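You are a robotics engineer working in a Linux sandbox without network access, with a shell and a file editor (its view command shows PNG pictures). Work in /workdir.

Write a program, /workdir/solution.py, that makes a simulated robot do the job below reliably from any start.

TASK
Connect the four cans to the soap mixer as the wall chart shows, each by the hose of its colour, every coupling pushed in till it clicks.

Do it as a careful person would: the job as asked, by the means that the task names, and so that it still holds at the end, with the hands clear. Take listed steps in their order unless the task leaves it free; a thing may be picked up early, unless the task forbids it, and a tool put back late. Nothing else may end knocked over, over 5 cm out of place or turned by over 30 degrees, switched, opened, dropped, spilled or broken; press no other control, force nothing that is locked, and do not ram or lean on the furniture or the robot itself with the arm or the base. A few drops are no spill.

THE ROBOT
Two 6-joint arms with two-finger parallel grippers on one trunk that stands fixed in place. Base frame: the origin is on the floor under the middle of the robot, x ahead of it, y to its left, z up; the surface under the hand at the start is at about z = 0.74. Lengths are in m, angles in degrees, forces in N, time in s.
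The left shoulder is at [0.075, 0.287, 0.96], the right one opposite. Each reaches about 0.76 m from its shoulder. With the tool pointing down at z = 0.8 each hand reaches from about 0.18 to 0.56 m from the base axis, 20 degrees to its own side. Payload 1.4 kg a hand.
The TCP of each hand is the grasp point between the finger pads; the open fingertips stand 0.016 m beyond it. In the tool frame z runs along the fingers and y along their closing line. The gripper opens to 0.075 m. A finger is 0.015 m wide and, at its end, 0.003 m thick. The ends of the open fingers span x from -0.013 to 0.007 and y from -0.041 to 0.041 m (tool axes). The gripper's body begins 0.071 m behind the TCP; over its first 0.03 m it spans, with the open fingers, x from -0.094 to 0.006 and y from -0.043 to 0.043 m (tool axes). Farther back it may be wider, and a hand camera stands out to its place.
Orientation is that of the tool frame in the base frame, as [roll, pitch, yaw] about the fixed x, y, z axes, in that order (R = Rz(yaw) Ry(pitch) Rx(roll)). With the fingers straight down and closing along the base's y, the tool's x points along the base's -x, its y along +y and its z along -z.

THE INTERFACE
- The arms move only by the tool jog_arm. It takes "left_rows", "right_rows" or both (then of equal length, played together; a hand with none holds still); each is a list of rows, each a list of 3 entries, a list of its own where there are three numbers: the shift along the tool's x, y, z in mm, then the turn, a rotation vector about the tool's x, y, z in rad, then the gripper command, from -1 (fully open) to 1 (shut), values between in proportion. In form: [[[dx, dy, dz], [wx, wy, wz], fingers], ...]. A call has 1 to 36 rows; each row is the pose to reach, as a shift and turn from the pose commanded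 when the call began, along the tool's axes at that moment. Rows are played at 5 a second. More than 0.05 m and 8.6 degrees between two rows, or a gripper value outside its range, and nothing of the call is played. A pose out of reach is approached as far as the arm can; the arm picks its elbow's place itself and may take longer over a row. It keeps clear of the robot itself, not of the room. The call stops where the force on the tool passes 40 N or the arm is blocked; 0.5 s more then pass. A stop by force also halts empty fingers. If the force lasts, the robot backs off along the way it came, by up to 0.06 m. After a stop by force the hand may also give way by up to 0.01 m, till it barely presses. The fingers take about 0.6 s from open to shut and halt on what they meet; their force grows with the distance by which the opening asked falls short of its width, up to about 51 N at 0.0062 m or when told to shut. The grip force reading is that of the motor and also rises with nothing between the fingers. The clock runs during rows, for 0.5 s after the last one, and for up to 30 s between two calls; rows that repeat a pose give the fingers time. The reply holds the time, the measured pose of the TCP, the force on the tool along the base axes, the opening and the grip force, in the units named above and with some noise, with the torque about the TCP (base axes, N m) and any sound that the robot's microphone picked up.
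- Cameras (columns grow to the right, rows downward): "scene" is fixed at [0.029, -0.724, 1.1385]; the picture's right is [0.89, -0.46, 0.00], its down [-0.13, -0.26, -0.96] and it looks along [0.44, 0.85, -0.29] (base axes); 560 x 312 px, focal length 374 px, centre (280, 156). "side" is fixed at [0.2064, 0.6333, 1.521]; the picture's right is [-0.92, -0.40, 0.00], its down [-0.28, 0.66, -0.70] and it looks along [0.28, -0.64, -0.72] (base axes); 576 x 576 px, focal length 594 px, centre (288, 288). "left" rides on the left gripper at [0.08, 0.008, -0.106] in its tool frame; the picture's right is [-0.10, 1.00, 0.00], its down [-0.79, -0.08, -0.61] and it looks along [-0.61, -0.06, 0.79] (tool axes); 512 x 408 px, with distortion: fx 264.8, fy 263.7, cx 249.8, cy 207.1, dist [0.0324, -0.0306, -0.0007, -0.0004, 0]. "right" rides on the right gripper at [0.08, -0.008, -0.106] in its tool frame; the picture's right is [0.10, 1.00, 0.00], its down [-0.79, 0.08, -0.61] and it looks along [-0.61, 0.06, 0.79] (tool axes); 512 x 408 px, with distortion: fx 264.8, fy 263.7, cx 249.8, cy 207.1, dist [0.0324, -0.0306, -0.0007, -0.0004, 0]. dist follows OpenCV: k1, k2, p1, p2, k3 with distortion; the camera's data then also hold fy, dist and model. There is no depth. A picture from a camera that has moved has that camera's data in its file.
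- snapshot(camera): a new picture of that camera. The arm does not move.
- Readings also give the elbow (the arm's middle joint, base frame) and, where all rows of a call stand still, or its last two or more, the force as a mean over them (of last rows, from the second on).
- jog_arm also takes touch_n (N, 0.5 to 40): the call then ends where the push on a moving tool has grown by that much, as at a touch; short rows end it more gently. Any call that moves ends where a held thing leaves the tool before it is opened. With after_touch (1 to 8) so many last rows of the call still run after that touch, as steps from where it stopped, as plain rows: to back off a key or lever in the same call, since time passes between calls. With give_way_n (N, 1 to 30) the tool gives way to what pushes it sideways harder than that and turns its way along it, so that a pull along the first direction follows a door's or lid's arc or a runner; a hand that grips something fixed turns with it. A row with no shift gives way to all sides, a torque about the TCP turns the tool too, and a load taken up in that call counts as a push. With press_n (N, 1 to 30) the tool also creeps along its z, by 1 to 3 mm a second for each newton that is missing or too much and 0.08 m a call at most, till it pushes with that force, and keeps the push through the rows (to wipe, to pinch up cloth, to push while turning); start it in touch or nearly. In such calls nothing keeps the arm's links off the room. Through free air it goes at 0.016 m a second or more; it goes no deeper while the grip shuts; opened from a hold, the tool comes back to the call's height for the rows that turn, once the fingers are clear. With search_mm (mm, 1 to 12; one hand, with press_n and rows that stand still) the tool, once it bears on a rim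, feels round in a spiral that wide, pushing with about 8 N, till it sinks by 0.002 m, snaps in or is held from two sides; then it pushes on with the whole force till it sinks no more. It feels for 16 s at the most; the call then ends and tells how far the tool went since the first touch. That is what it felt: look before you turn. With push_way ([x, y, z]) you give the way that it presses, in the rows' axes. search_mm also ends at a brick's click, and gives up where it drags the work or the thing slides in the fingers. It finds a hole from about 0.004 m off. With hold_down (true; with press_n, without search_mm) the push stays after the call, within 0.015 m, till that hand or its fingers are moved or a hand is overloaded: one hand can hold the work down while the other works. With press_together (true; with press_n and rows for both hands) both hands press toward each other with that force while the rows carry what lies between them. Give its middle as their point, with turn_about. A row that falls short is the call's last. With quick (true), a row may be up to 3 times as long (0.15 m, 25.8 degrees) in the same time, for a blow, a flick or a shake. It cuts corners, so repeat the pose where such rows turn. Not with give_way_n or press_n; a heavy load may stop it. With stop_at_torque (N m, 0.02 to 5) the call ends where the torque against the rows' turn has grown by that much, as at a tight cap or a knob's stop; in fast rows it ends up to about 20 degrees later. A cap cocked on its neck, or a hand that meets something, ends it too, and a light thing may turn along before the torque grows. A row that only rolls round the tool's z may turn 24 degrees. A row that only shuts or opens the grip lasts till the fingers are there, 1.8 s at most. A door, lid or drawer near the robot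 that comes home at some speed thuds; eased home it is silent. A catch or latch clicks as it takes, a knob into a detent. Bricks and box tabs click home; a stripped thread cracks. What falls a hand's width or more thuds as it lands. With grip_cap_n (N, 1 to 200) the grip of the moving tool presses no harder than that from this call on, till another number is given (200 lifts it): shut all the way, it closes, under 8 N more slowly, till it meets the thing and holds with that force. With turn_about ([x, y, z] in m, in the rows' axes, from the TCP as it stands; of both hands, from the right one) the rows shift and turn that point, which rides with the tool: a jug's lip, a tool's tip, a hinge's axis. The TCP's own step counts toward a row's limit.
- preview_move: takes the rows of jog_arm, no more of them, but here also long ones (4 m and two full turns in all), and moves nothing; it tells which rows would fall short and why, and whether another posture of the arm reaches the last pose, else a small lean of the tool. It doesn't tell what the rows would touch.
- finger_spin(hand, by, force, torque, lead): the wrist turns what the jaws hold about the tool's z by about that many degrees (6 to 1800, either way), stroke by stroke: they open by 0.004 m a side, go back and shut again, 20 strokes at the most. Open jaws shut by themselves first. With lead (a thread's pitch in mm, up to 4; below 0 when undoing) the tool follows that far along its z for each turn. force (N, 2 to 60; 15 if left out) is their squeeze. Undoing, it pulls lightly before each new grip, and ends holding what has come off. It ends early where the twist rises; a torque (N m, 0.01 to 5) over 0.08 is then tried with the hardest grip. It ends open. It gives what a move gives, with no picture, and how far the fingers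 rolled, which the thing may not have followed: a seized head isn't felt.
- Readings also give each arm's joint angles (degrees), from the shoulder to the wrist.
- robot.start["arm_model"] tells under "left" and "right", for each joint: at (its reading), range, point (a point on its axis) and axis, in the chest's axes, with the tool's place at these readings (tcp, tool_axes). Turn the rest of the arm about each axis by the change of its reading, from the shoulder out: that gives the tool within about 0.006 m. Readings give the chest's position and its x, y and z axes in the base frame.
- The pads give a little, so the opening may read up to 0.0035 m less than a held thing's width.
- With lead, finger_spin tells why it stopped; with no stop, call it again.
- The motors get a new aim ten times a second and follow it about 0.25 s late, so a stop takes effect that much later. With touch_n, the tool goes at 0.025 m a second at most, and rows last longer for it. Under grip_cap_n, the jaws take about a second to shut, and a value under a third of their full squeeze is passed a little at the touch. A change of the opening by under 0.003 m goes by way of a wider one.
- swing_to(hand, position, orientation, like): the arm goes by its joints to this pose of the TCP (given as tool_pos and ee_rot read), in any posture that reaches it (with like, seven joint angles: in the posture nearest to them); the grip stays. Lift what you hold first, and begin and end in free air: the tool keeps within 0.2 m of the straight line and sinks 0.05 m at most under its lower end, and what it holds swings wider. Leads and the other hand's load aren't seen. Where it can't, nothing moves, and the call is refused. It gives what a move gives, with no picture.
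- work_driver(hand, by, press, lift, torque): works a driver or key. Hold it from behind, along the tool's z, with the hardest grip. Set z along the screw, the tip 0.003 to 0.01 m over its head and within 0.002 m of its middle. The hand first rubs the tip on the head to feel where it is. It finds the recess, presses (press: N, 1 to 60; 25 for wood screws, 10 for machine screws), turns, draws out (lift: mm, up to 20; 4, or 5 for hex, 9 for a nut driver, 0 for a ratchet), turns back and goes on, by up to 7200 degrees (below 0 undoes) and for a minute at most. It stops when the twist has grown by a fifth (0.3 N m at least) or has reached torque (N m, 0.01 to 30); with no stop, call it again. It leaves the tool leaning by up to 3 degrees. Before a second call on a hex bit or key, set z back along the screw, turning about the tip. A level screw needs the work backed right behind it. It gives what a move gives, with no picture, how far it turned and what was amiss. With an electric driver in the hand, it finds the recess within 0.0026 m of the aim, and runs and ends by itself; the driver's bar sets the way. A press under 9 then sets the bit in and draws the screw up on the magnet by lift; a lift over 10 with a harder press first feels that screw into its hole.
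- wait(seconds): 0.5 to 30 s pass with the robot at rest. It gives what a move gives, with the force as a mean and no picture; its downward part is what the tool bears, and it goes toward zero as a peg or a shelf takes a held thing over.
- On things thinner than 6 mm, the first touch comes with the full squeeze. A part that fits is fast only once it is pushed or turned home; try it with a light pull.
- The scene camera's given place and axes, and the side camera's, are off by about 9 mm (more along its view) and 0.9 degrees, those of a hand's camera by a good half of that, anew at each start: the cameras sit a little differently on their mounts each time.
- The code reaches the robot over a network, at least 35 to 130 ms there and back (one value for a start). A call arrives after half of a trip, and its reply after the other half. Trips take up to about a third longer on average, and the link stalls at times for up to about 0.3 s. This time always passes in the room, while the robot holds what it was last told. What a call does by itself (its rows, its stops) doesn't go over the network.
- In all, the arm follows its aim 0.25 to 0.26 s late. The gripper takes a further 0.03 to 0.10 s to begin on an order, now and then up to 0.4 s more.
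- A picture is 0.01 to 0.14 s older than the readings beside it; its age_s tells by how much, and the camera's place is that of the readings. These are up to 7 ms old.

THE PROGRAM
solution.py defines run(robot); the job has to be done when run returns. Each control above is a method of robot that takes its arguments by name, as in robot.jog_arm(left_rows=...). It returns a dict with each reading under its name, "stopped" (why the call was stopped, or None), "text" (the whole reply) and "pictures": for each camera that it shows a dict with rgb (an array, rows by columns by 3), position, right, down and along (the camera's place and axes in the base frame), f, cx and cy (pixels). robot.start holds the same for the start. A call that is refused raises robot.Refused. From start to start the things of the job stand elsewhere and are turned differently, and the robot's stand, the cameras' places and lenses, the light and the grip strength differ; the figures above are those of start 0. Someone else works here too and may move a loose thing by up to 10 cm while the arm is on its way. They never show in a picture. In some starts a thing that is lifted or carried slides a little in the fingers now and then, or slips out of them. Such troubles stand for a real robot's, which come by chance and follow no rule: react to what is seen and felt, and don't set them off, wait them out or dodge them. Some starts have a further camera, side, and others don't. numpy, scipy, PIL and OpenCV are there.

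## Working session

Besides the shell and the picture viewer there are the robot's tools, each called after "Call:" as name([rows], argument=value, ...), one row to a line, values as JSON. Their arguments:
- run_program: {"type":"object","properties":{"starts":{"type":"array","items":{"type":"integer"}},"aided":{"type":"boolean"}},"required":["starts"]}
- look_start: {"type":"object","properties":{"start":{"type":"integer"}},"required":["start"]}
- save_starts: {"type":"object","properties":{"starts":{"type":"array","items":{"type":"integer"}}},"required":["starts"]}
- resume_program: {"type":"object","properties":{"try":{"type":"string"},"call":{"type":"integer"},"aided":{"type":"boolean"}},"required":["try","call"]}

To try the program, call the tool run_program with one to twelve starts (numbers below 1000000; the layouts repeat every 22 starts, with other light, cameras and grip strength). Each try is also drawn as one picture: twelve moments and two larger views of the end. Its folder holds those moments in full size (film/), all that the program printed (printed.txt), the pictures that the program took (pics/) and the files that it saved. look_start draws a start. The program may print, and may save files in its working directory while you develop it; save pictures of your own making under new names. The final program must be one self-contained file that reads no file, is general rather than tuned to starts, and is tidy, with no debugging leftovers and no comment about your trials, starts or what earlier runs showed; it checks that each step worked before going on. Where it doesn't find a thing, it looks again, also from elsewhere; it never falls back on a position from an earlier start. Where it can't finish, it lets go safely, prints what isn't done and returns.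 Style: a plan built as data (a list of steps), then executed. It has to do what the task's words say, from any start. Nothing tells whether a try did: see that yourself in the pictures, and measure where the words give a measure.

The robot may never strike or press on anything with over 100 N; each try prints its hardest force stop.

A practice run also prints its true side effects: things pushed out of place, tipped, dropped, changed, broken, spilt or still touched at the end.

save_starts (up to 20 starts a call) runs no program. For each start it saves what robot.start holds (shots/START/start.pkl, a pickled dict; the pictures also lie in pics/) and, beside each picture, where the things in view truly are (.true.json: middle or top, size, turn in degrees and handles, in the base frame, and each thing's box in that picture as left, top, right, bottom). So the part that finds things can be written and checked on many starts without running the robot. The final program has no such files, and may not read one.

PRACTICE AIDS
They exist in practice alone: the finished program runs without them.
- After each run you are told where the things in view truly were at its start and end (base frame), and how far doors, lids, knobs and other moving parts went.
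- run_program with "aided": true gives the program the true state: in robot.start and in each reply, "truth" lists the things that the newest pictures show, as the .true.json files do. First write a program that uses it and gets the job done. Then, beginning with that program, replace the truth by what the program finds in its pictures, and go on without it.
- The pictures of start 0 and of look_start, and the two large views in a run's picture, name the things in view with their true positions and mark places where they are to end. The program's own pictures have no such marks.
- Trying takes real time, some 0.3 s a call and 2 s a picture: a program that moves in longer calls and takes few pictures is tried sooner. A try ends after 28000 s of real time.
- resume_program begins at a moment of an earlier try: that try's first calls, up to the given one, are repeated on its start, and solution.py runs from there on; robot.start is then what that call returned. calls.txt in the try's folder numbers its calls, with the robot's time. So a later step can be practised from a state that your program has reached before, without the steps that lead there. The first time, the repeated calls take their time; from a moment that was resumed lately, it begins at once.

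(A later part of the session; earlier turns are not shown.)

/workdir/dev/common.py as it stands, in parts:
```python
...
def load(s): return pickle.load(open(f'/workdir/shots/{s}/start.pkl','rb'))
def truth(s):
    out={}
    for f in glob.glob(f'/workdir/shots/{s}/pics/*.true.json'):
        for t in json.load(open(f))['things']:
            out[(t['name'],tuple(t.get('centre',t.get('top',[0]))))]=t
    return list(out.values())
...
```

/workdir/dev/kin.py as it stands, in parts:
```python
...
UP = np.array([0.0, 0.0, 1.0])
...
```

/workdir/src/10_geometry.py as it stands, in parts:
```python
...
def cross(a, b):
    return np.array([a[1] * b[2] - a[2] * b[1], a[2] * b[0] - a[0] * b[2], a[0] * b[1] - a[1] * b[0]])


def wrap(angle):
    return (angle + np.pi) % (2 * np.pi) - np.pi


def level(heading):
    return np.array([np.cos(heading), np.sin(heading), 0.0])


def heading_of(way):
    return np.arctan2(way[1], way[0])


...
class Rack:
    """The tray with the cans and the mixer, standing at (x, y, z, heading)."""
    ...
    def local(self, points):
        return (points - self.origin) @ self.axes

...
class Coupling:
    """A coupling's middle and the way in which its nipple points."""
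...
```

View /workdir/view/a.png

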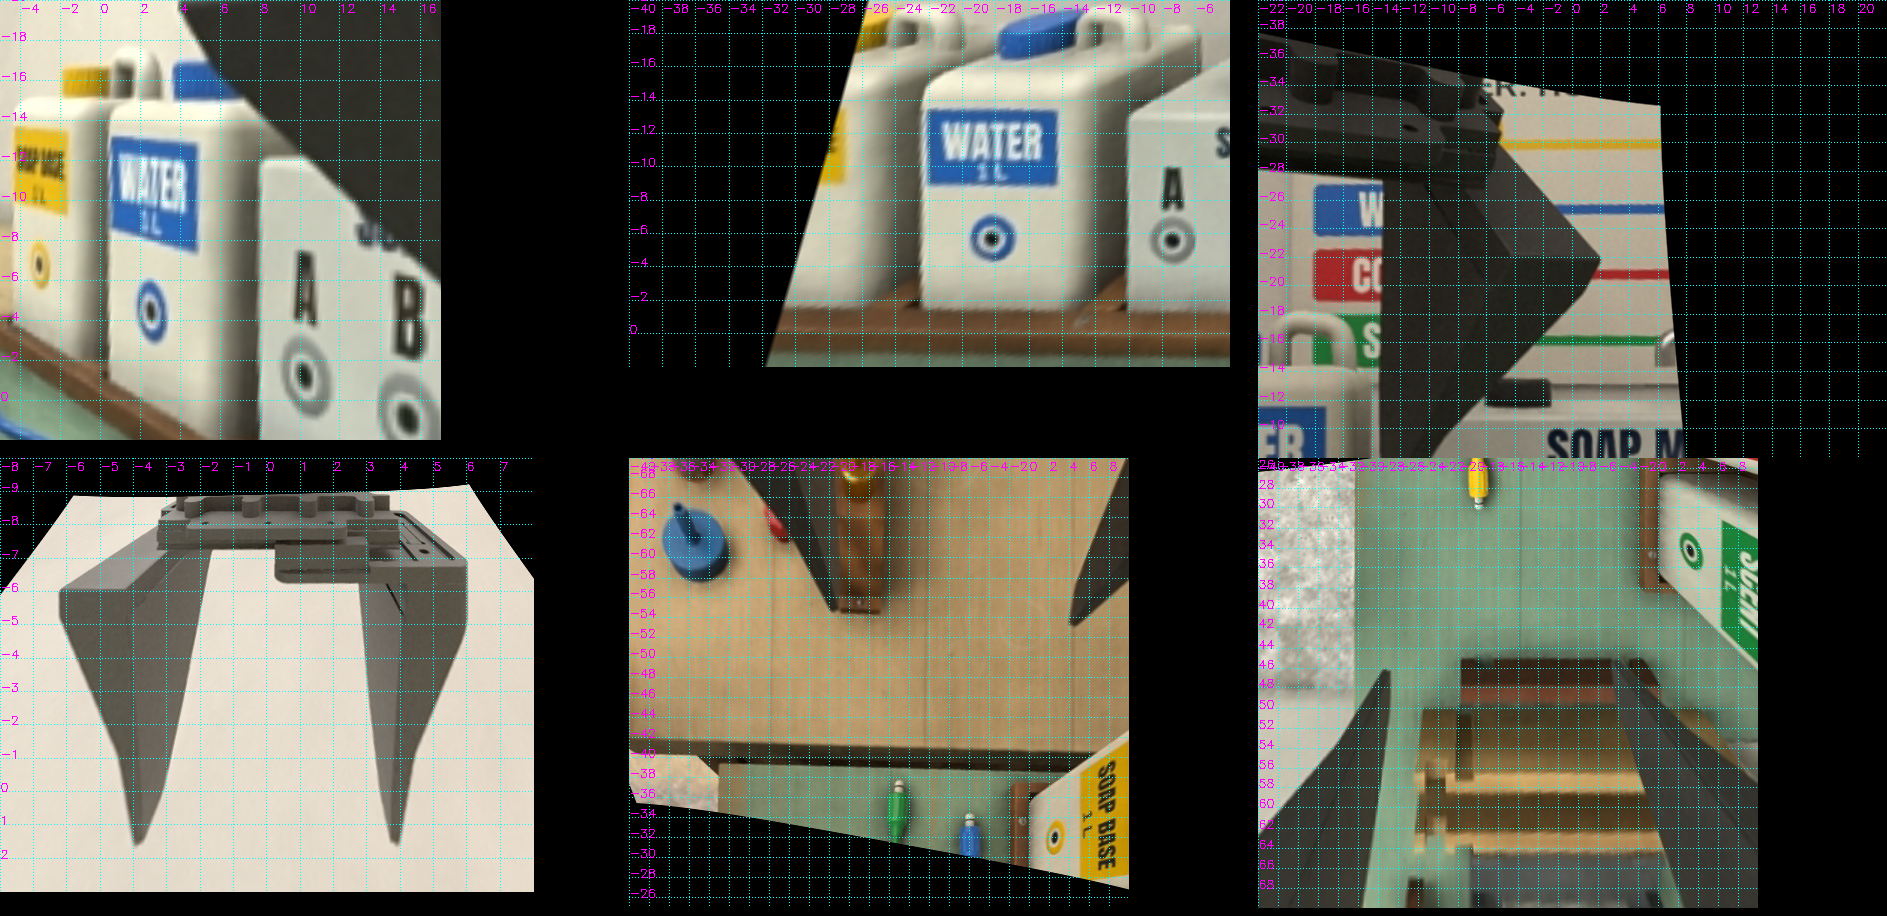

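```bash
cd /workdir; ls -la . src dev runs; for f in src/*.py; do echo "=== $f"; cat $f; done
```

```text
.:
total 44
drwxr-xr-x  9 agent agent 4096 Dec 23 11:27 .
drwxr-xr-x 22 root  root  4096 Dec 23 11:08 ..
drwxr-xr-x  2 agent agent 4096 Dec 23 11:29 dev
drwxr-xr-x  2 agent agent 4096 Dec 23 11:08 pics
drwxr-xr-x  9 agent agent 4096 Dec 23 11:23 runs
drwxr-xr-x 42 agent agent 4096 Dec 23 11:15 shots
-rw-r--r--  1 agent agent 7296 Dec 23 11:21 solution.py
drwxr-xr-x  2 agent agent 4096 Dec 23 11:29 src
drwxr-xr-x  3 agent agent 4096 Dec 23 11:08 start0
drwxr-xr-x  2 agent agent 4096 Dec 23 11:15 view

dev:
total 108
drwxr-xr-x 2 agent agent  4096 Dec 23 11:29 .
drwxr-xr-x 9 agent agent  4096 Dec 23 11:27 ..
-rw-r--r-- 1 agent agent  4273 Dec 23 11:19 ba.py
-rw-r--r-- 1 agent agent  3607 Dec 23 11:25 ba2.py
-rw-r--r-- 1 agent agent  1012 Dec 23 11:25 ba3.py
-rw-r--r-- 1 agent agent  1350 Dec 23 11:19 cam.py
-rw-r--r-- 1 agent agent  1067 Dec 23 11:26 col.py
-rw-r--r-- 1 agent agent  1306 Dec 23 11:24 common.py
-rw-r--r-- 1 agent agent  1213 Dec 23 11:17 e1.py
-rw-r--r-- 1 agent agent  1607 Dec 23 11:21 e2.py
-rw-r--r-- 1 agent agent 31765 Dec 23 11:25 err.pkl
-rw-r--r-- 1 agent agent  1315 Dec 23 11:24 g1.py
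-rw-r--r-- 1 agent agent  3338 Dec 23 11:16 kin.py
-rw-r--r-- 1 agent agent  2351 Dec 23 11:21 lib0.py
-rw-r--r-- 1 agent agent  1991 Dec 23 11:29 off.py
-rw-r--r-- 1 agent agent   865 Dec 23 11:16 r2.py
-rw-r--r-- 1 agent agent  1555 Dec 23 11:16 reach.py
-rw-r--r-- 1 agent agent   693 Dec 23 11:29 t_cal.py
-rw-r--r-- 1 agent agent   859 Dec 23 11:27 t_guess.py

runs:
total 36
drwxr-xr-x 9 agent agent 4096 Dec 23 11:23 .
drwxr-xr-x 9 agent agent 4096 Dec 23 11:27 ..
drwxr-xr-x 4 agent agent 4096 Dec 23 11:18 003_start0
drwxr-xr-x 4 agent agent 4096 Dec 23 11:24 004_start0
drwxr-xr-x 4 agent agent 4096 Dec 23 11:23 004_start1
drwxr-xr-x 4 agent agent 4096 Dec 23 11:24 004_start11
drwxr-xr-x 4 agent agent 4096 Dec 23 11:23 004_start3
drwxr-xr-x 4 agent agent 4096 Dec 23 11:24 004_start4
drwxr-xr-x 4 agent agent 4096 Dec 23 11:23 004_start5

src:
total 36
drwxr-xr-x 2 agent agent 4096 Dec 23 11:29 .
drwxr-xr-x 9 agent agent 4096 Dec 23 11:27 ..
-rw-r--r-- 1 agent agent 1371 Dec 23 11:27 00_head.py
-rw-r--r-- 1 agent agent 5489 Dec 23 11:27 10_geometry.py
-rw-r--r-- 1 agent agent 7020 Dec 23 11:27 20_vision.py
-rw-r--r-- 1 agent agent 4514 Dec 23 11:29 30_arm.py
=== src/00_head.py
"""Connects the four cans to the soap mixer, each by the hose of its colour, as the wall chart shows.

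Lengths are in m and angles in rad. A pose is a pair (position, axes) in the base frame.
"""
import itertools
from dataclasses import dataclass

import cv2
import numpy as np
from scipy.optimize import least_squares
from scipy.spatial.transform import Rotation

DEG = np.pi / 180
UP = np.array([0.0, 0.0, 1.0])
BENCH_Z = 0.74

# Hue and its tolerance (degrees) and least saturation of each hose.
COLOURS = {"yellow": (49, 13, 0.52), "blue": (216, 16, 0.42), "red": (358, 11, 0.42), "green": (138, 16, 0.43)}

# The rack's frame: x into the front faces, y to the left of the mixer's middle, z up from the bench.
PORT_Y = (0.315, 0.185, 0.075, 0.025, -0.025, -0.075, -0.185, -0.315)
PORT_Z = 0.055
CAN_PORTS, MIXER_PORTS = (0, 1, 6, 7), (2, 3, 4, 5)
WALL_X = 0.155

# A coupling's outline as (place along its axis, radius), from its middle towards the nipple.
RADIUS, SHOULDER, NIPPLE_END = 0.009, 0.0135, 0.0265
BODY = ((SHOULDER, 0.0082), (0.0125, 0.0087), (0.009, RADIUS), (-0.010, RADIUS), (-0.0135, 0.0087), (-0.0145, 0.0078))
TAPER = ((-0.0145, 0.0063), (-0.0265, 0.004))
NIPPLE = ((SHOULDER, 0.0041), (0.025, 0.0041), (NIPPLE_END, 0.003))

FULL_OPENING = 0.075
FINGERTIP = np.array([0.007, 0.0, 0.016])


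class Failed(Exception):
    """A step did not work."""


=== src/10_geometry.py
# ---------------------------------------------------------------- geometry

def unit(v):
    return np.asarray(v, float) / np.linalg.norm(v)


def rot(vector):
    return cv2.Rodrigues(np.asarray(vector, float))[0]


def rotvec(matrix):
    return Rotation.from_matrix(matrix).as_rotvec()


def cross(a, b):
    return np.array([a[1] * b[2] - a[2] * b[1], a[2] * b[0] - a[0] * b[2], a[0] * b[1] - a[1] * b[0]])


def wrap(angle):
    return (angle + np.pi) % (2 * np.pi) - np.pi


def level(heading):
    return np.array([np.cos(heading), np.sin(heading), 0.0])


def heading_of(way):
    return np.arctan2(way[1], way[0])


def turn_between(a, b, axis):
    return np.arctan2(cross(a, b) @ axis, a @ b - (a @ axis) * (b @ axis))


FINGERS_DOWN = np.diag([-1.0, 1.0, -1.0])


def tool_axes(heading, tilt, roll=0.0):
    """Fingers raised from straight down by tilt towards heading, then rolled about that heading."""
    return rot([0, 0, heading]) @ rot([roll, 0, 0]) @ rot([0, -tilt, 0]) @ FINGERS_DOWN


def tool_angles(axes):
    heading, roll, pitch = Rotation.from_matrix(axes @ FINGERS_DOWN).as_euler("ZXY")
    return np.array([heading, -pitch, roll])


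class Kinematics:
    """Forward and inverse kinematics of one arm, from the model that the robot gives."""
    JOINTS = [0, 1, 3, 4, 5, 6]

    def __init__(self, start, side):
        model = start["arm_model"][side]
        origin, chest = np.array(start["chest position"]), np.array(start["chest axes"])
        self.at = np.radians(model["at"])[self.JOINTS]
        self.limits = np.radians(model["range"])[self.JOINTS]
        self.point = origin + np.array(model["point"])[self.JOINTS] @ chest
        self.axis = np.array([unit(a) for a in np.array(model["axis"])[self.JOINTS] @ chest])
        self.tcp = origin + np.array(model["tcp"]) @ chest
        self.axes = Rotation.from_matrix((np.array(model["tool_axes"]) @ chest).T).as_matrix()
        self.wrist = self.point[5] + self.axis[5] * ((self.point[4] - self.point[5]) @ self.axis[5])
        self.wrist_in_tool = self.axes.T @ (self.wrist - self.tcp)

    def chain(self, joints):
        """The tool's position and axes, and a point and the axis of each joint."""
        turn, shift, points, axes = np.eye(3), np.zeros(3), [], []
        for point, axis, change in zip(self.point, self.axis, joints - self.at):
            points.append(turn @ point + shift)
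            axes.append(turn @ axis)
            step = rot(axis * change)
            turn, shift = turn @ step, turn @ (point - step @ point) + shift
        return turn @ self.tcp + shift, turn @ self.axes, points, axes

    def forward(self, joints):
        return self.chain(joints)[:2]

    def inverse(self, pose):
        """The joint angles with the elbow up, or None where the pose is too far away."""
        point, axis = self.point, self.axis
        wrist = pose[0] + pose[1] @ self.wrist_in_tool
        swivel = turn_between(cross(axis[1], UP), wrist - point[0], axis[0])
        back = rot(-axis[0] * swivel)
        wrist, rest = point[0] + back @ (wrist - point[0]), back @ pose[1] @ self.axes.T
        pitch = turn_between(axis[5], rest @ axis[5], axis[1])
        pitched = rot(axis[1] * pitch)
        yaw = turn_between(axis[5], pitched.T @ rest @ axis[5], axis[4])
        roll = turn_between(axis[4], rot(-axis[4] * yaw) @ pitched.T @ rest @ axis[4], axis[5])
        goal = wrist - pitched @ (self.wrist - point[3]) - point[1]
        upper, fore = point[2] - point[1], point[3] - point[2]
        cosine = (goal @ goal - upper @ upper - fore @ fore) / (2 * np.sqrt((upper @ upper) * (fore @ fore)))
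        if abs(cosine) > 1:
            return None
        elbow = np.arccos(cosine) - turn_between(upper, fore, axis[1])
        shoulder = turn_between(upper + rot(axis[1] * elbow) @ fore, goal, axis[1])
        middle = self.limits.mean(1)
        return middle + wrap(self.at + [swivel, shoulder, elbow, pitch - shoulder - elbow, yaw, roll] - middle)

    def margin(self, joints):
        return np.minimum(joints - self.limits[:, 0], self.limits[:, 1] - joints).min()


class Rack:
    """The tray with the cans and the mixer, standing at (x, y, z, heading)."""

    def __init__(self, place):
        self.origin, self.heading = np.array(place[:3]), place[3]
        self.axes = rot([0, 0, self.heading])
        self.inward = self.axes[:, 0]

    def point(self, x, y, z):
        return self.origin + np.stack(np.broadcast_arrays(x, y, z), -1) @ self.axes.T

    def local(self, points):
        return (points - self.origin) @ self.axes

    def port(self, index):
        return self.point(0.0, PORT_Y[index], PORT_Z)


@dataclass
class Coupling:
    """A coupling's middle and the way in which its nipple points."""
    centre: np.ndarray
    axis: np.ndarray

    def along(self, distance):
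        return self.centre + distance * self.axis

    def frame(self):
        side = unit(cross(UP, self.axis))
        return np.column_stack([self.axis, side, cross(self.axis, side)])

    def surface(self, outline):
        angles = np.arange(0, 360, 15) * DEG
        points = [(place, radius * np.cos(a), radius * np.sin(a)) for place, radius in outline for a in angles]
        return self.centre + np.array(points) @ self.frame().T

    def seen_from(self, pose):
        return Coupling((self.centre - pose[0]) @ pose[1], self.axis @ pose[1])

    def carried_to(self, pose):
        return Coupling(pose[0] + pose[1] @ self.centre, pose[1] @ self.axis)


=== src/20_vision.py
# ---------------------------------------------------------------- pictures

class View:
    """A picture with its camera's place and lens."""

    def __init__(self, picture):
        self.rgb = np.ascontiguousarray(picture["rgb"], np.float32)
        self.position = np.array(picture["position"], float)
        self.axes = Rotation.from_matrix(np.array([picture[k] for k in ("right", "down", "along")]).T).as_matrix()
        self.focal = np.array([picture["f"], picture.get("fy", picture["f"])], float)
        self.middle = np.array([picture["cx"], picture["cy"]], float)
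        self.dist = np.array(picture.get("dist", np.zeros(5)), float)
        self.hidden = np.zeros(self.rgb.shape[:2], np.uint8)
        hue, saturation, value = cv2.split(cv2.cvtColor(cv2.GaussianBlur(self.rgb, (0, 0), 0.7), cv2.COLOR_RGB2HSV))
        self.masks = {colour: (abs(wrap((hue - h) * DEG)) < spread * DEG) & (saturation > least) & (value > 35)
                      for colour, (h, spread, least) in COLOURS.items()}

    def distort(self, flat):
        x, y = flat[..., 0], flat[..., 1]
        k1, k2, p1, p2, k3 = self.dist
        r2 = np.minimum(x * x + y * y, 2.0)
        gain = 1 + r2 * (k1 + r2 * (k2 + r2 * k3)) + np.clip(2 * (p1 * y + p2 * x), -0.1, 0.1)
        return np.stack([x * gain + p2 * r2, y * gain + p1 * r2], -1)

    def pixel(self, points):
        seen = (np.asarray(points) - self.position) @ self.axes
        return self.distort(seen[..., :2] / np.maximum(seen[..., 2:], 0.01)) * self.focal + self.middle

    def on_plane(self, pixels, point, normal):
        """Where the rays through these pixels meet a plane."""
        flat = goal = (np.asarray(pixels, float) - self.middle) / self.focal
        for _ in range(4):
            flat = flat + goal - self.distort(flat)
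        rays = flat @ self.axes[:, :2].T + self.axes[:, 2]
        return self.position + rays * (((point - self.position) @ normal) / (rays @ normal))[..., None]

    def scale(self, point):
        """Pixels per metre at that point."""
        return self.focal[0] / np.maximum((point - self.position) @ self.axes[:, 2], 0.01)

    def at(self, image, pixels, outside=0.0):
        pixels = np.asarray(pixels, np.float32)
        return cv2.remap(np.asarray(image, np.float32), pixels[..., 0], pixels[..., 1], cv2.INTER_LINEAR,
                         borderValue=outside)

    def sample(self, image, points, outside=0.0):
        return self.at(image, self.pixel(points), outside)

    def shows(self, points):
        """Which of these points are in the picture and not behind the camera's own gripper."""
        return self.sample(self.hidden, np.reshape(points, (1, -1, 3)), 1.0)[0] < 0.5


def best_match(scores):
    """The highest score and its (column, row), between the pixels."""
    row, column = np.unravel_index(scores.argmax(), scores.shape)
    place = np.array([column, row], float)
    for k, line in enumerate((scores[row, max(column - 1, 0):column + 2], scores[max(row - 1, 0):row + 2, column])):
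        if len(line) == 3:
            place[k] += 0.5 * (line[2] - line[0]) / (2 * line[1] - line[0] - line[2] + 1e-9)
    return scores[row, column], place


def guess_rack(views):
    """Roughly the rack's place and each can's colour, by a vote of the coloured caps and labels in all views."""
    step = 0.01
    x, y = np.meshgrid(np.arange(-0.3, 1.2, step), np.arange(-1.1, 1.1, step))
    votes = {}
    for colour, (depth, height) in itertools.product(COLOURS, ((0.0, 0.11), (0.042, 0.16))):
        points = np.dstack([x, y, np.full_like(x, BENCH_Z + height)])
        seen = [v.sample(cv2.morphologyEx(np.uint8(v.masks[colour]), cv2.MORPH_OPEN, np.ones((3, 3))), points)
                for v in views]
        votes[colour, depth] = sum(np.minimum(cv2.GaussianBlur(s, (0, 0), 2.0), 0.6) ** 0.7 for s in seen)
    within_reach = (np.hypot(x, y) > 0.3) & (np.hypot(x, y) < 0.8)
    best = (-1.0, None, None)
    for heading in np.arange(-90, 91, 3) * DEG:
        support = {}
        for port, ((colour, depth), vote) in itertools.product(CAN_PORTS, votes.items()):
            shift = rot([0, 0, heading]) @ [depth, PORT_Y[port] + depth / 2, 0] / step
            moved = cv2.warpAffine(vote, np.array([[1, 0, -shift[0]], [0, 1, -shift[1]]]), x.shape[::-1])
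            support[port, colour] = support.get((port, colour), 0) + moved
        support = {key: np.sqrt(vote) for key, vote in support.items()}
        facing = within_reach & (x * np.cos(heading) + y * np.sin(heading) > 0.3)
        for order in itertools.permutations(COLOURS):
            total = sum(support[key] for key in zip(CAN_PORTS, order)) * facing
            k = total.argmax()
            if total.flat[k] > best[0]:
                best = (total.flat[k], [x.flat[k], y.flat[k], BENCH_Z, heading], dict(zip(CAN_PORTS, order)))
    return best[1:]


def find_port(view, rack, index, reach, colour=None):
    """The pixel of a free port's middle within reach of where it is expected, or None."""
    step, half = 0.0007, 22
    span = np.arange(-half - int(reach / step), half + int(reach / step) + 1) * step
    points = rack.point(0.0, PORT_Y[index] + span[None, :], PORT_Z + span[:, None])
    if not view.shows(points[::half, ::half]).any() or unit(rack.port(index) - view.position) @ rack.inward < 0.35:
        return None
    pixels = view.pixel(points)
    radius = np.hypot(*np.mgrid[-half:half + 1, -half:half + 1]) * step
    ring = 0.2 if colour else 0.7
    pattern = np.float32(np.select([radius < 0.0042, radius < 0.0075, radius < 0.013], [0.2, 0.9, ring], 1.0))
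    pattern = cv2.GaussianBlur(pattern, (0, 0), 0.9 / view.scale(rack.port(index)) / step)
    scores = cv2.matchTemplate(view.at(view.rgb, pixels).min(2), pattern, cv2.TM_CCOEFF_NORMED)
    if colour:
        band = np.float32(abs(radius - 0.0103) < 0.0015)
        scores *= cv2.matchTemplate(view.at(view.masks[colour], pixels), band / band.sum(), cv2.TM_CCORR) > 0.2
    score, place = best_match(scores)
    aside, above = span[half] + place * step
    if score < 0.8 or max(abs(aside), abs(above)) > reach - 2 * step:
        return None
    return view.pixel(rack.point(0.0, PORT_Y[index] + aside, PORT_Z + above))


def find_fingertip(brightness, guess):
    """The pixel at the end of a dark finger before a bright background, or None."""
    zoom, left, top = 8, int(guess[0]) - 35, int(guess[1]) - 35
    patch = cv2.resize(brightness[top:top + 80, left:left + 70], None, fx=zoom, fy=zoom)
    dark = np.uint8(patch < (np.percentile(patch, 3) + np.percentile(patch, 75)) / 2)
    count, labels, stats, _ = cv2.connectedComponentsWithStats(dark)
    if count < 2:
        return None
    rows, columns = np.nonzero(labels == 1 + stats[1:, cv2.CC_STAT_AREA].argmax())
    end = columns[rows < rows.min() + 1.5 * zoom]
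    if rows.min() == 0 or rows.max() < len(patch) - 1 or not 2.5 * zoom < np.ptp(end) < 10 * zoom:
        return None
    return np.array([left + (end.mean() + 0.5) / zoom - 0.5, top + rows.min() / zoom - 0.5])


=== src/30_arm.py
# ---------------------------------------------------------------- the arms

JOINT_PLAY = np.radians([0.3, 0.3, 0.4, 0.7, 0.4, 0.4])
JOINT_OFFSET = np.radians([1.2, 1.5, 1.5, 2.0, 2.0, 2.0])


class Arm:
    """One arm with its gripper and camera. Its poses are true ones: the readings plus the joints' offsets."""

    def __init__(self, robot, readings, side):
        self.robot, self.readings, self.side = robot, readings, side
        self.sign = 1 if side == "left" else -1
        self.kinematics = Kinematics(robot.start, side)
        self.offsets, self.play = np.zeros(6), np.zeros(6)
        self.opening = FULL_OPENING
        camera, (position, axes) = View(robot.start["pictures"][side]), self.read_pose()
        self.mount = (camera.position - position) @ axes, axes.T @ camera.axes

    def call(self, tool, **arguments):
        reply = getattr(self.robot, tool)(**arguments)
        self.readings.update(reply)
        return reply

    def read(self, name):
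        return np.array(self.readings[f"{self.side}_{name}"], float)

    def read_pose(self):
        return self.read("tool_pos"), Rotation.from_euler("xyz", self.read("ee_rot"), degrees=True).as_matrix()

    def read_joints(self):
        """The joint readings, refined by the finer reading of the tool's pose."""
        joints, (position, axes) = np.radians(self.read("joint angles"))[Kinematics.JOINTS], self.read_pose()
        tcp, tool, points, ways = self.kinematics.chain(joints)
        jacobian = np.hstack([np.cross(ways, tcp - np.array(points)), 0.1 * np.array(ways)]).T
        miss = np.r_[position - tcp, 0.1 * rotvec(axes @ tool.T)]
        return joints + np.linalg.solve(jacobian.T @ jacobian + 1e-4 * np.eye(6), jacobian.T @ miss)

    def joints(self):
        return self.read_joints() + self.offsets + self.play

    def pose(self):
        return self.kinematics.forward(self.joints())

    def place_camera(self, view, errors):
        position, axes = self.kinematics.forward(view.joints + errors)
        view.position, view.axes = position + axes @ self.mount[0], axes @ self.mount[1]

    def look(self):
        view = View(self.call("snapshot", camera=self.side)["pictures"][self.side])
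        view.joints = self.read_joints()
        self.place_camera(view, self.offsets + self.play)
        return view

    def calibrate_mount(self, views):
        """Finds where the camera sits on the gripper from the open fingertips; tells whether that worked."""
        view, (position, axes) = views[-1], self.mount
        tips = FINGERTIP + np.outer([-1, 1], [0, self.read("gripper_width") / 2 + 0.0015, 0])
        brightness = np.max([v.rgb.max(2) for v in views], 0)

        def tip_pixels(change):
            view.position, view.axes = position + change[:3], rot(change[3:]) @ axes
            return view.pixel(tips)

        seen = [find_fingertip(brightness, guess) for guess in tip_pixels(np.zeros(6))]
        if any(tip is None for tip in seen):
            return False
        fit = least_squares(lambda c: np.r_[(tip_pixels(c) - seen).ravel() / 0.3, c[:3] / 0.004, c[3:] / 0.006],
                            np.zeros(6))
        if fit.cost < 14:
            self.mount = position + fit.x[:3], rot(fit.x[3:]) @ axes
        return fit.cost < 14


def port_misses(view, rack, ports):
    """How far the ports seen (index: pixel) lie from where the rack has them, in standard deviations."""
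    places = np.array([rack.port(index) for index in ports])
    deviation = 0.3 + 0.0005 * view.scale(places)
    return ((view.pixel(places) - list(ports.values())) / deviation[:, None]).ravel()


def calibrate(arms, rough_place, sightings):
    """Fits the rack's place and the arms' joint offsets to sightings (arm, view, ports). Returns the rack."""
    spread = np.r_[0.03, 0.03, 0.003, 5 * DEG, np.tile(JOINT_OFFSET, len(arms)), np.tile(JOINT_PLAY, len(sightings))]

    def unpack(scaled):
        values = scaled * spread
        errors = values[4:].reshape(-1, 6)
        for arm, offsets in zip(arms, errors):
            arm.offsets = offsets
        for (arm, view, _), play in zip(sightings, errors[len(arms):]):
            arm.place_camera(view, arm.offsets + play)
        return Rack(rough_place + values[:4])

    def misses(scaled):
        rack = unpack(scaled)
        return np.concatenate([scaled] + [port_misses(view, rack, ports) for _, view, ports in sightings])

    return unpack(least_squares(misses, np.zeros(len(spread)), loss="soft_l1", f_scale=2.5, max_nfev=25).x)
```

```bash
cd /workdir; for f in dev/common.py dev/off.py dev/lib0.py dev/t_cal.py; do echo "=== $f"; cat $f; done; echo; sed -n '/^def run/,$p' solution.py
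```

```text
=== dev/common.py
import pickle, json, glob, numpy as np, cv2
def load(s): return pickle.load(open(f'/workdir/shots/{s}/start.pkl','rb'))
def truth(s):
    out={}
    for f in glob.glob(f'/workdir/shots/{s}/pics/*.true.json'):
        for t in json.load(open(f))['things']:
            out[(t['name'],tuple(t.get('centre',t.get('top',[0]))))]=t
    return list(out.values())
def save(name,img): cv2.imwrite('/workdir/view/'+name,np.ascontiguousarray(img[:,:,::-1]) if img.ndim==3 else img)
def grid(ims,n):
    h=max(i.shape[0] for i in ims); w=max(i.shape[1] for i in ims)
    r=(len(ims)+n-1)//n
    o=np.zeros((r*h,n*w,3),np.uint8)
    for k,i in enumerate(ims):
        if i.ndim==2: i=np.dstack([i]*3)
        o[k//n*h:k//n*h+i.shape[0],k%n*w:k%n*w+i.shape[1]]=i
    return o
def up(i,k): return cv2.resize(i,None,fx=k,fy=k,interpolation=cv2.INTER_CUBIC)
def log(run): return pickle.load(open(glob.glob(f'/workdir/runs/{run:03d}_*/log.pkl')[0],'rb'))
def pics(L): return {i:next(iter(o['pictures'].values())) for i,(n,kw,o) in enumerate(L) if n=='snapshot'}
def label(i,t):
    i=i.copy(); cv2.putText(i,str(t),(4,18),0,0.6,(255,0,255),2); return i
np.set_printoptions(precision=4,suppress=True,linewidth=200)
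def log(run,s='*'): return pickle.load(open(glob.glob(f'/workdir/runs/{run:03d}_start{s}/log.pkl')[0],'rb'))
=== dev/off.py
from common import *
import time
for f in sorted(glob.glob('/workdir/src/[0-8]*.py')): exec(compile(open(f).read(),f,'exec'))
class Replay:
    def __init__(s,L): s.L=L; s.start=L[0][2]; s.i=0; s.readings=dict(s.start); s.arms={h:Arm(s,s.readings,h) for h in('left','right')}
    def snapshot(s,camera): return s.L[s.i][2]
    def view(s,i):
        s.i=i; j=i
        while 't' not in s.L[j][2]: j-=1
        s.readings.update(s.L[j][2]); a=s.arms[s.L[i][1]['camera']]; return a,a.look()
def gridded(v,o,a,b,ra,rb,s=0.0005,g=.02):
    A=np.arange(*ra,s); B=np.arange(*rb,s)
    im=np.uint8(v.sample(v.rgb,o+A[None,:,None]*np.array(a)+B[:,None,None]*np.array(b))).copy()
    for x in np.arange(np.ceil(ra[0]/g),ra[1]/g-1e-6):
        c=int((x*g-ra[0])/s); im[::3,c]=(0,255,255); cv2.putText(im,str(round(x*g*100)),(c,12),0,.4,(255,0,255))
    for x in np.arange(np.ceil(rb[0]/g),rb[1]/g-1e-6):
        c=int((x*g-rb[0])/s); im[c,::3]=(0,255,255); cv2.putText(im,str(round(x*g*100)),(0,c),0,.4,(255,0,255))
    return im
def calib4(s,verbose=True):
    L=log(4,s); P=pics(L); r=Replay(L); place,cols=guess_rack([View(p) for p in L[0][2]['pictures'].values()]); rack=Rack(place); S=[]
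    for h in ('left','right'):
        ids=[i for i in P if L[i][1]['camera']==h]
        ok=r.arms[h].calibrate_mount([r.view(i)[1] for i in ids[:2]])
        for i in ids[1:5]:
            a,v=r.view(i); ports={}
            for idx,reach in ((CAN_PORTS,.1),(range(8),.02)):
                for k in idx:
                    px=find_port(v,rack,k,reach,cols.get(k))
                    if px is not None: ports[k]=px
                if ports: rack=calibrate(list(r.arms.values()),np.array(place),S+[(a,v,ports)])
            if ports: S.append((a,v,ports))
            if verbose: print(ok,h,i,list(ports),end='; ')
    if verbose: print('\n',s,rack.origin,rack.heading/DEG,[np.round(a.offsets/DEG,1) for a in r.arms.values()],max(abs(port_misses(v,rack,p)).max() for a,v,p in S))
    return r,rack,cols,S
=== dev/lib0.py

import pickle, time
class Rec:
    def __init__(s, robot):
        s.r=robot; s.log=[('start',{},robot.start)]; s.start=robot.start; s.Refused=robot.Refused; s.now=dict(robot.start)
    def __getattr__(s,n):
        f=getattr(s.r,n)
        def g(**kw):
            t=time.time(); out=f(**kw); s.log.append((n,kw,out)); s.now.update(out)
            print('#%d'%(len(s.log)-1),n,{k:v for k,v in kw.items() if 'rows' not in k},'t=',out.get('t'),'real %.1f'%(time.time()-t),list(out.get('pictures',{})),out.get('stopped'))
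            return out
        return g
    def dump(s): pickle.dump(s.log,open('log.pkl','wb'))
def pose(r,h): return np.array(r.now[h+'_tool_pos']),Rot.from_euler('xyz',r.now[h+'_ee_rot'],degrees=True).as_matrix()
def move(r,h,p,R,g,step=0.03,hold=1,**kw):
    p0,R0=pose(r,h); d=R0.T@(np.array(p)-p0); w=rotvec(R0.T@R)
    n=max(1,int(np.ceil(max(np.linalg.norm(d)/step,np.linalg.norm(w)/0.12))))
    rows=[[(d*1000*min(1,i/n)).tolist(),(w*min(1,i/n)).tolist(),g] for i in range(1,n+1+hold)]
    out=r.jog_arm(**{h+'_rows':rows},**kw)
    p1,R1=pose(r,h); print('   err mm',np.round((p1-p)*1000,1),'deg',np.round(np.degrees(rotvec(R1@R.T)),2),'F',out[h+'_wrist_force'],'w',out[h+'_gripper_width'],out[h+'_grip_force'])
    return out
def jmove(r,h,p,R,g,hold=1):
    K=Kinematics(r.start,h); p0,R0=pose(r,h); q0=K.inverse(p0,R0); q1=K.inverse(np.array(p,float),R)
    if K.margin(q1)<0.05: print('unreachable',h,p); return None
    for n in range(1,35):
        ps=[K.forward(q0+(q1-q0)*i/n) for i in range(n+1)]
        if all(np.linalg.norm(a[0]-b[0])<0.035 and np.linalg.norm(rotvec(a[1].T@b[1]))<0.13 for a,b in zip(ps,ps[1:])): break
    rows=[[(R0.T@(a-p0)*1000).tolist(),rotvec(R0.T@b).tolist(),g] for a,b in ps[1:]+ps[-1:]*hold]
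    out=r.jog_arm(**{h+'_rows':rows})
    p1,R1=pose(r,h); print('   err mm',np.round((p1-p)*1000,1),'deg',np.round(np.degrees(rotvec(R1@R.T)),2),'F',out[h+'_wrist_force'])
    return out
OFF={'soap base can':.315,'water can':.185,'soap mixer':0,'colour can':-.185,'scent can':-.315}
def things(o):
    t=o['truth']; return t['things'] if isinstance(t,dict) else t
def true_station(o):
    for t in things(o):
        if t['name'] in OFF:
            h=np.radians(t['yaw']+90); n=level(h); l=np.cross(UP,n)
            c=np.array(t['centre'])-OFF[t['name']]*l-0.0425*n; c[2]=0; return c,h
=== dev/t_cal.py
from off import *
for s in (1,3,4,5,11,0):
    t=time.time(); r,rack,cols,S=calib4(s); print(time.time()-t)
X,Y,Z=np.eye(3)
a,v,_=S[3]; a2,v2,_=S[2]; v0=S[0][1]
ims=[gridded(v,rack.point(0,.185+.052,0),X,-Z,(-.05,.17),(-.2,.02)),gridded(v2,rack.point(0,0,0),-Y,-Z,(-.40,-.04),(-.2,.02),0.0006),gridded(v0,rack.point(.155,0,0),-Y,-Z,(-.22,.22),(-.4,-.08),.0007)]
a,vv=r.view(4); p,R=a.pose(); vv.rgb=255*(vv.rgb/255)**.6
ims.append(gridded(vv,p+.007*R[:,0],R[:,1],R[:,2],(-.08,.08),(-.1,.03),.0003,.01))
a,vv=r.view(26); ims.append(gridded(vv,rack.origin,X,-Y,(-.4,.1),(-.7,-.25),.001))
a,vv=r.view(57); ims.append(gridded(vv,rack.origin,X,-Y,(-.4,.1),(.25,.7),.001))
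save('a.png',grid(ims,3))

def run(robot):
    r=Rec(robot); D=np.radians
    try:
        c,h=true_station(robot.start); n=level(h); l=np.cross(UP,n)
        cs=[t for t in things(robot.start) if 'coupling' in t['name']]
        home=lambda hand,s: jmove(r,hand,[0.3,0.33*s,1.0],tool_axes(0,D(20)),-1)
        home('right',-1); home('left',1)
        for hand,s in (('left',1),('right',-1)):
            def at(p,hd,tl,g=-1,roll=0):
                if jmove(r,hand,p,tool_axes(D(hd),D(tl),D(roll)),g): r.snapshot(camera=hand); return True
            at([0.42,0.2*s,1.15],-10*s,60); at([0.36,0.22*s,1.02],-10*s,35); at([0.34,0.25*s,1.02],0,0)
            for b,y,z,hd,tl in ((.12,.25,.86,-25,40),(.12,.15,.86,25,40),(.14,.2,.88,50,30),(.14,.3,.88,-50,30),(.08,.315,.81,0,40),(.08,.185,.81,0,40),(.08,.05,.81,0,40),(.14,.05,.93,0,30)):
                at(c-b*n+y*s*l+z*UP,np.degrees(h)+hd*s,tl)
            k=0
            for t in cs:
                p=np.array(t['centre']); K=Kinematics(r.start,hand)
                if k<2 and (c-p)@n>0.11 and K.margin(K.inverse(p+.06*UP,tool_axes(D(t['yaw']+90),D(40))))>0.1:
                    k+=1; home(hand,s)
                    if at(p+.22*UP,t['yaw']+90,10):
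                        at(p+.10*UP,t['yaw']+90,10); at(p+.05*UP,t['yaw']+90,40,0);  at(p+.22*UP,t['yaw']+90,10)
            home(hand,s)
        if abs(c[0]-.545)<.01 and abs(c[1]+.005)<.01:
            jmove(r,'right',[0.33,-0.12,0.95],tool_axes(0,0),0.5)
            for z in (0.98,1.05,1.15):
                jmove(r,'left',[0.37,0.04,z],tool_axes(D(-90),D(60)),-1); r.snapshot(camera='left')
    finally:
        r.dump()
```

View /workdir/start0/pics/000_side.png

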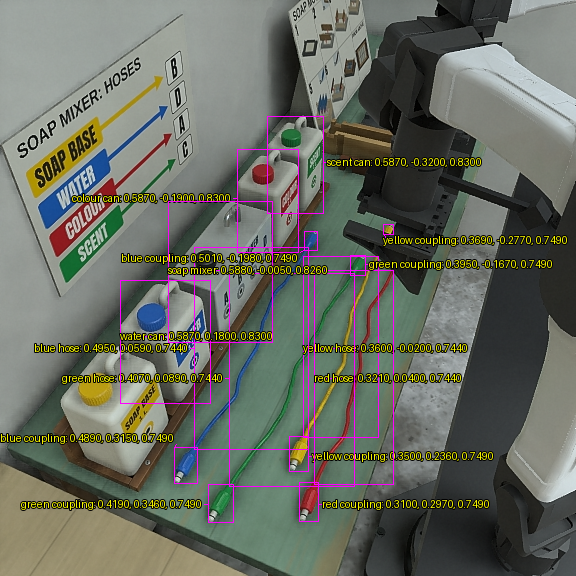

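```bash
cd /workdir/dev; cat > lay.py <<'E'
from off import *
OFF={'soap base can':.315,'water can':.185,'soap mixer':0,'colour can':-.185,'scent can':-.315}
def true_rack(T):
    for t in T:
        if t['name'] in OFF:
            h=np.radians(t['yaw']+90); n=level(h); l=np.cross(UP,n)
            c=np.array(t['centre'])-OFF[t['name']]*l-0.0425*n; return Rack([c[0],c[1],.74,h])
def true_couplings(T):
    out={c:[] for c in COLOURS}
    for t in T:
        if 'coupling' in t['name']: out[t['name'].split()[0]].append(Coupling(np.array(t['centre']),level(np.radians(t['yaw']+90))))
    return out
if __name__=='__main__':
  for s in range(22):
    T=truth(s); r=true_rack(T); cs=true_couplings(T)
    print(s,'rack %.3f %.3f %d'%(r.origin[0],r.origin[1],round(r.heading/DEG)),' | '.join(c[0]+' '+' '.join('(%d,%d,%d)'%(*np.round(r.local(k.centre)[:2]*100),round(wrap(heading_of(k.axis)-r.heading)/DEG)) for k in sorted(v,key=lambda k:-r.local(k.centre)[1])) for c,v in cs.items()))
  print([t for t in truth(0) if 'blue' in t['name'] or 'mixer' in t['name']])
E
python3 lay.py; python3 -c "
from common import *
s=load(0); print(s['arm_model']['left'])"
```

```text
0 rack 0.544 -0.005 0 y (-19,24,92) (-18,-27,-88) | b (-6,32,91) (-4,-19,-89) | r (-23,30,92) (-21,-21,-87) | g (-13,35,87) (-15,-16,-93)
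1 rack 0.495 0.145 0 y (-20,22,91) (-19,-29,-89) | b (-6,24,85) (-9,-27,-93) | r (-27,30,90) (-27,-22,-90) | g (-11,33,89) (-5,-18,-85)
2 rack 0.544 0.045 0 y (-16,33,85) (-21,-18,-95) | b (-7,30,86) (-10,-21,-94) | r (-22,30,85) (-26,-21,-95) | g (-16,17,94) (-12,-34,-86)
3 rack 0.495 -0.005 0 y (-20,23,91) (-19,-29,-89) | b (-5,18,98) (-6,-34,-84) | r (-19,34,84) (-25,-17,-96) | g (-11,28,84) (-11,-23,-90)
4 rack 0.544 0.095 0 y (-11,35,82) (-19,-16,-98) | b (-7,22,92) (-4,-29,-86) | r (-24,29,91) (-23,-22,-89) | g (-6,34,82) (-13,-17,-98)
5 rack 0.495 0.045 0 y (-19,26,91) (-18,-25,-89) | b (-9,22,91) (-8,-29,-89) | r (-24,19,90) (-24,-32,-90) | g (-11,35,88) (-13,-16,-92)
6 rack 0.495 -0.005 0 y (-25,32,95) (-18,-18,-82) | b (-4,27,86) (-8,-24,-94) | r (-18,28,83) (-27,-23,-96) | g (-17,19,97) (-11,-32,-83)
7 rack 0.544 0.045 0 y (-11,34,85) (-20,-16,-100) | b (-5,17,80) (-13,-34,-100) | r (-25,22,90) (-25,-30,-90) | g (-16,38,83) (-14,-12,-104)
8 rack 0.523 -0.318 -45 y (-19,26,88) (-20,-25,-92) | b (-7,32,91) (-6,-20,-89) | r (-24,29,89) (-25,-22,-91) | g (-12,21,90) (-12,-31,-90)
9 rack 0.495 -0.005 0 y (-5,17,89) (-6,-34,-91) | b (-10,31,94) (-7,-20,-86) | r (-27,22,92) (-25,-29,-88) | g (-14,18,89) (-14,-34,-91)
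10 rack 0.544 -0.005 0 y (-18,35,91) (-18,-16,-89) | b (-7,26,90) (-7,-25,-90) | r (-22,23,85) (-26,-28,-95) | g (-14,23,93) (-11,-28,-87)
11 rack 0.544 -0.055 0 y (-11,33,84) (-17,-18,-96) | b (-11,16,95) (-6,-34,-85) | r (-23,29,90) (-24,-22,-90) | g (-5,23,109) (-15,-26,-108)
12 rack 0.495 0.145 0 y (-19,30,91) (-18,-21,-89) | b (-7,35,90) (-7,-16,-90) | r (-26,29,94) (-22,-22,-85) | g (-15,33,94) (-12,-18,-86)
13 rack 0.495 -0.005 0 y (-23,22,87) (-20,-28,-94) | b (-7,34,87) (-7,-18,-91) | r (-16,33,83) (-25,-18,-90) | g (-4,25,80) (-15,-26,-99)
14 rack 0.495 -0.005 0 y (-16,34,102) (-4,-16,-69) | b (-8,25,92) (-6,-26,-87) | r (-26,18,92) (-24,-34,-88) | g (-15,22,90) (-16,-29,-90)
15 rack 0.495 -0.055 0 y (-14,17,101) (-11,-34,-88) | b (-4,31,94) (-8,-19,-98) | r (-25,26,94) (-22,-25,-86) | g (-11,20,99) (-6,-31,-90)
16 rack 0.544 0.095 0 y (-11,32,71) (-23,-15,-135) | b (-4,33,82) (-11,-18,-98) | r (-19,28,84) (-25,-23,-96) | g (-10,20,74) (-20,-30,-105)
17 rack 0.495 0.045 0 y (-19,26,90) (-19,-25,-90) | b (-5,26,87) (-7,-25,-92) | r (-24,21,89) (-25,-30,-91) | g (-14,35,100) (-3,-15,-66)
{'at': [40.49, 10.49, 0.0, 81.71, 88.17, 90.34, 40.11], 'range': [[-148.0, 173.0], [-88.0, 118.0], [0.0, 0.0], [2.0, 175.0], [-88.0, 88.0], [2.0, 178.0], [-118.0, 118.0]], 'point': [[0.06, 0.3, -0.0409], [0.0752, 0.287, 0.0], [0.0752, 0.287, 0.0], [0.1118, 0.2558, 0.2596], [0.2997, 0.0953, 0.3102], [0.3294, 0.07, 0.2359], [0.2993, 0.096, 0.2009]], 'axis': [[0.0, 0.0, -1.0], [0.6493, 0.7605, 0.0], [0.0, 0.0, 0.0], [0.6493, 0.7605, 0.0], [0.6493, 0.7605, 0.0], [0.7605, -0.6493, -0.0064], [0.001, -0.0087, 1.0]], 'slides': [False, False, False, False, False, False, False], 'tcp': [0.2552, 0.0974, 0.0699], 'tool_axes': [[-1.0, 0.0066, 0.001], [0.0066, 0.9999, 0.0087], [-0.001, 0.0087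, -1.0]]}Traceback (most recent call last):
  File "/workdir/dev/lay.py", line 16, in <module>
    print(s,'rack %.3f %.3f %d'%(r.origin[0],r.origin[1],round(r.heading/DEG)),' | '.join(c[0]+' '+' '.join('(%d,%d,%d)'%(*np.round(r.local(k.centre)[:2]*100),round(wrap(heading_of(k.axis)-r.heading)/DEG)) for k in sorted(v,key=lambda k:-r.local(k.centre)[1])) for c,v in cs.items()))
                                 ^^^^^^^^
AttributeError: 'NoneType' object has no attribute 'origin'
```

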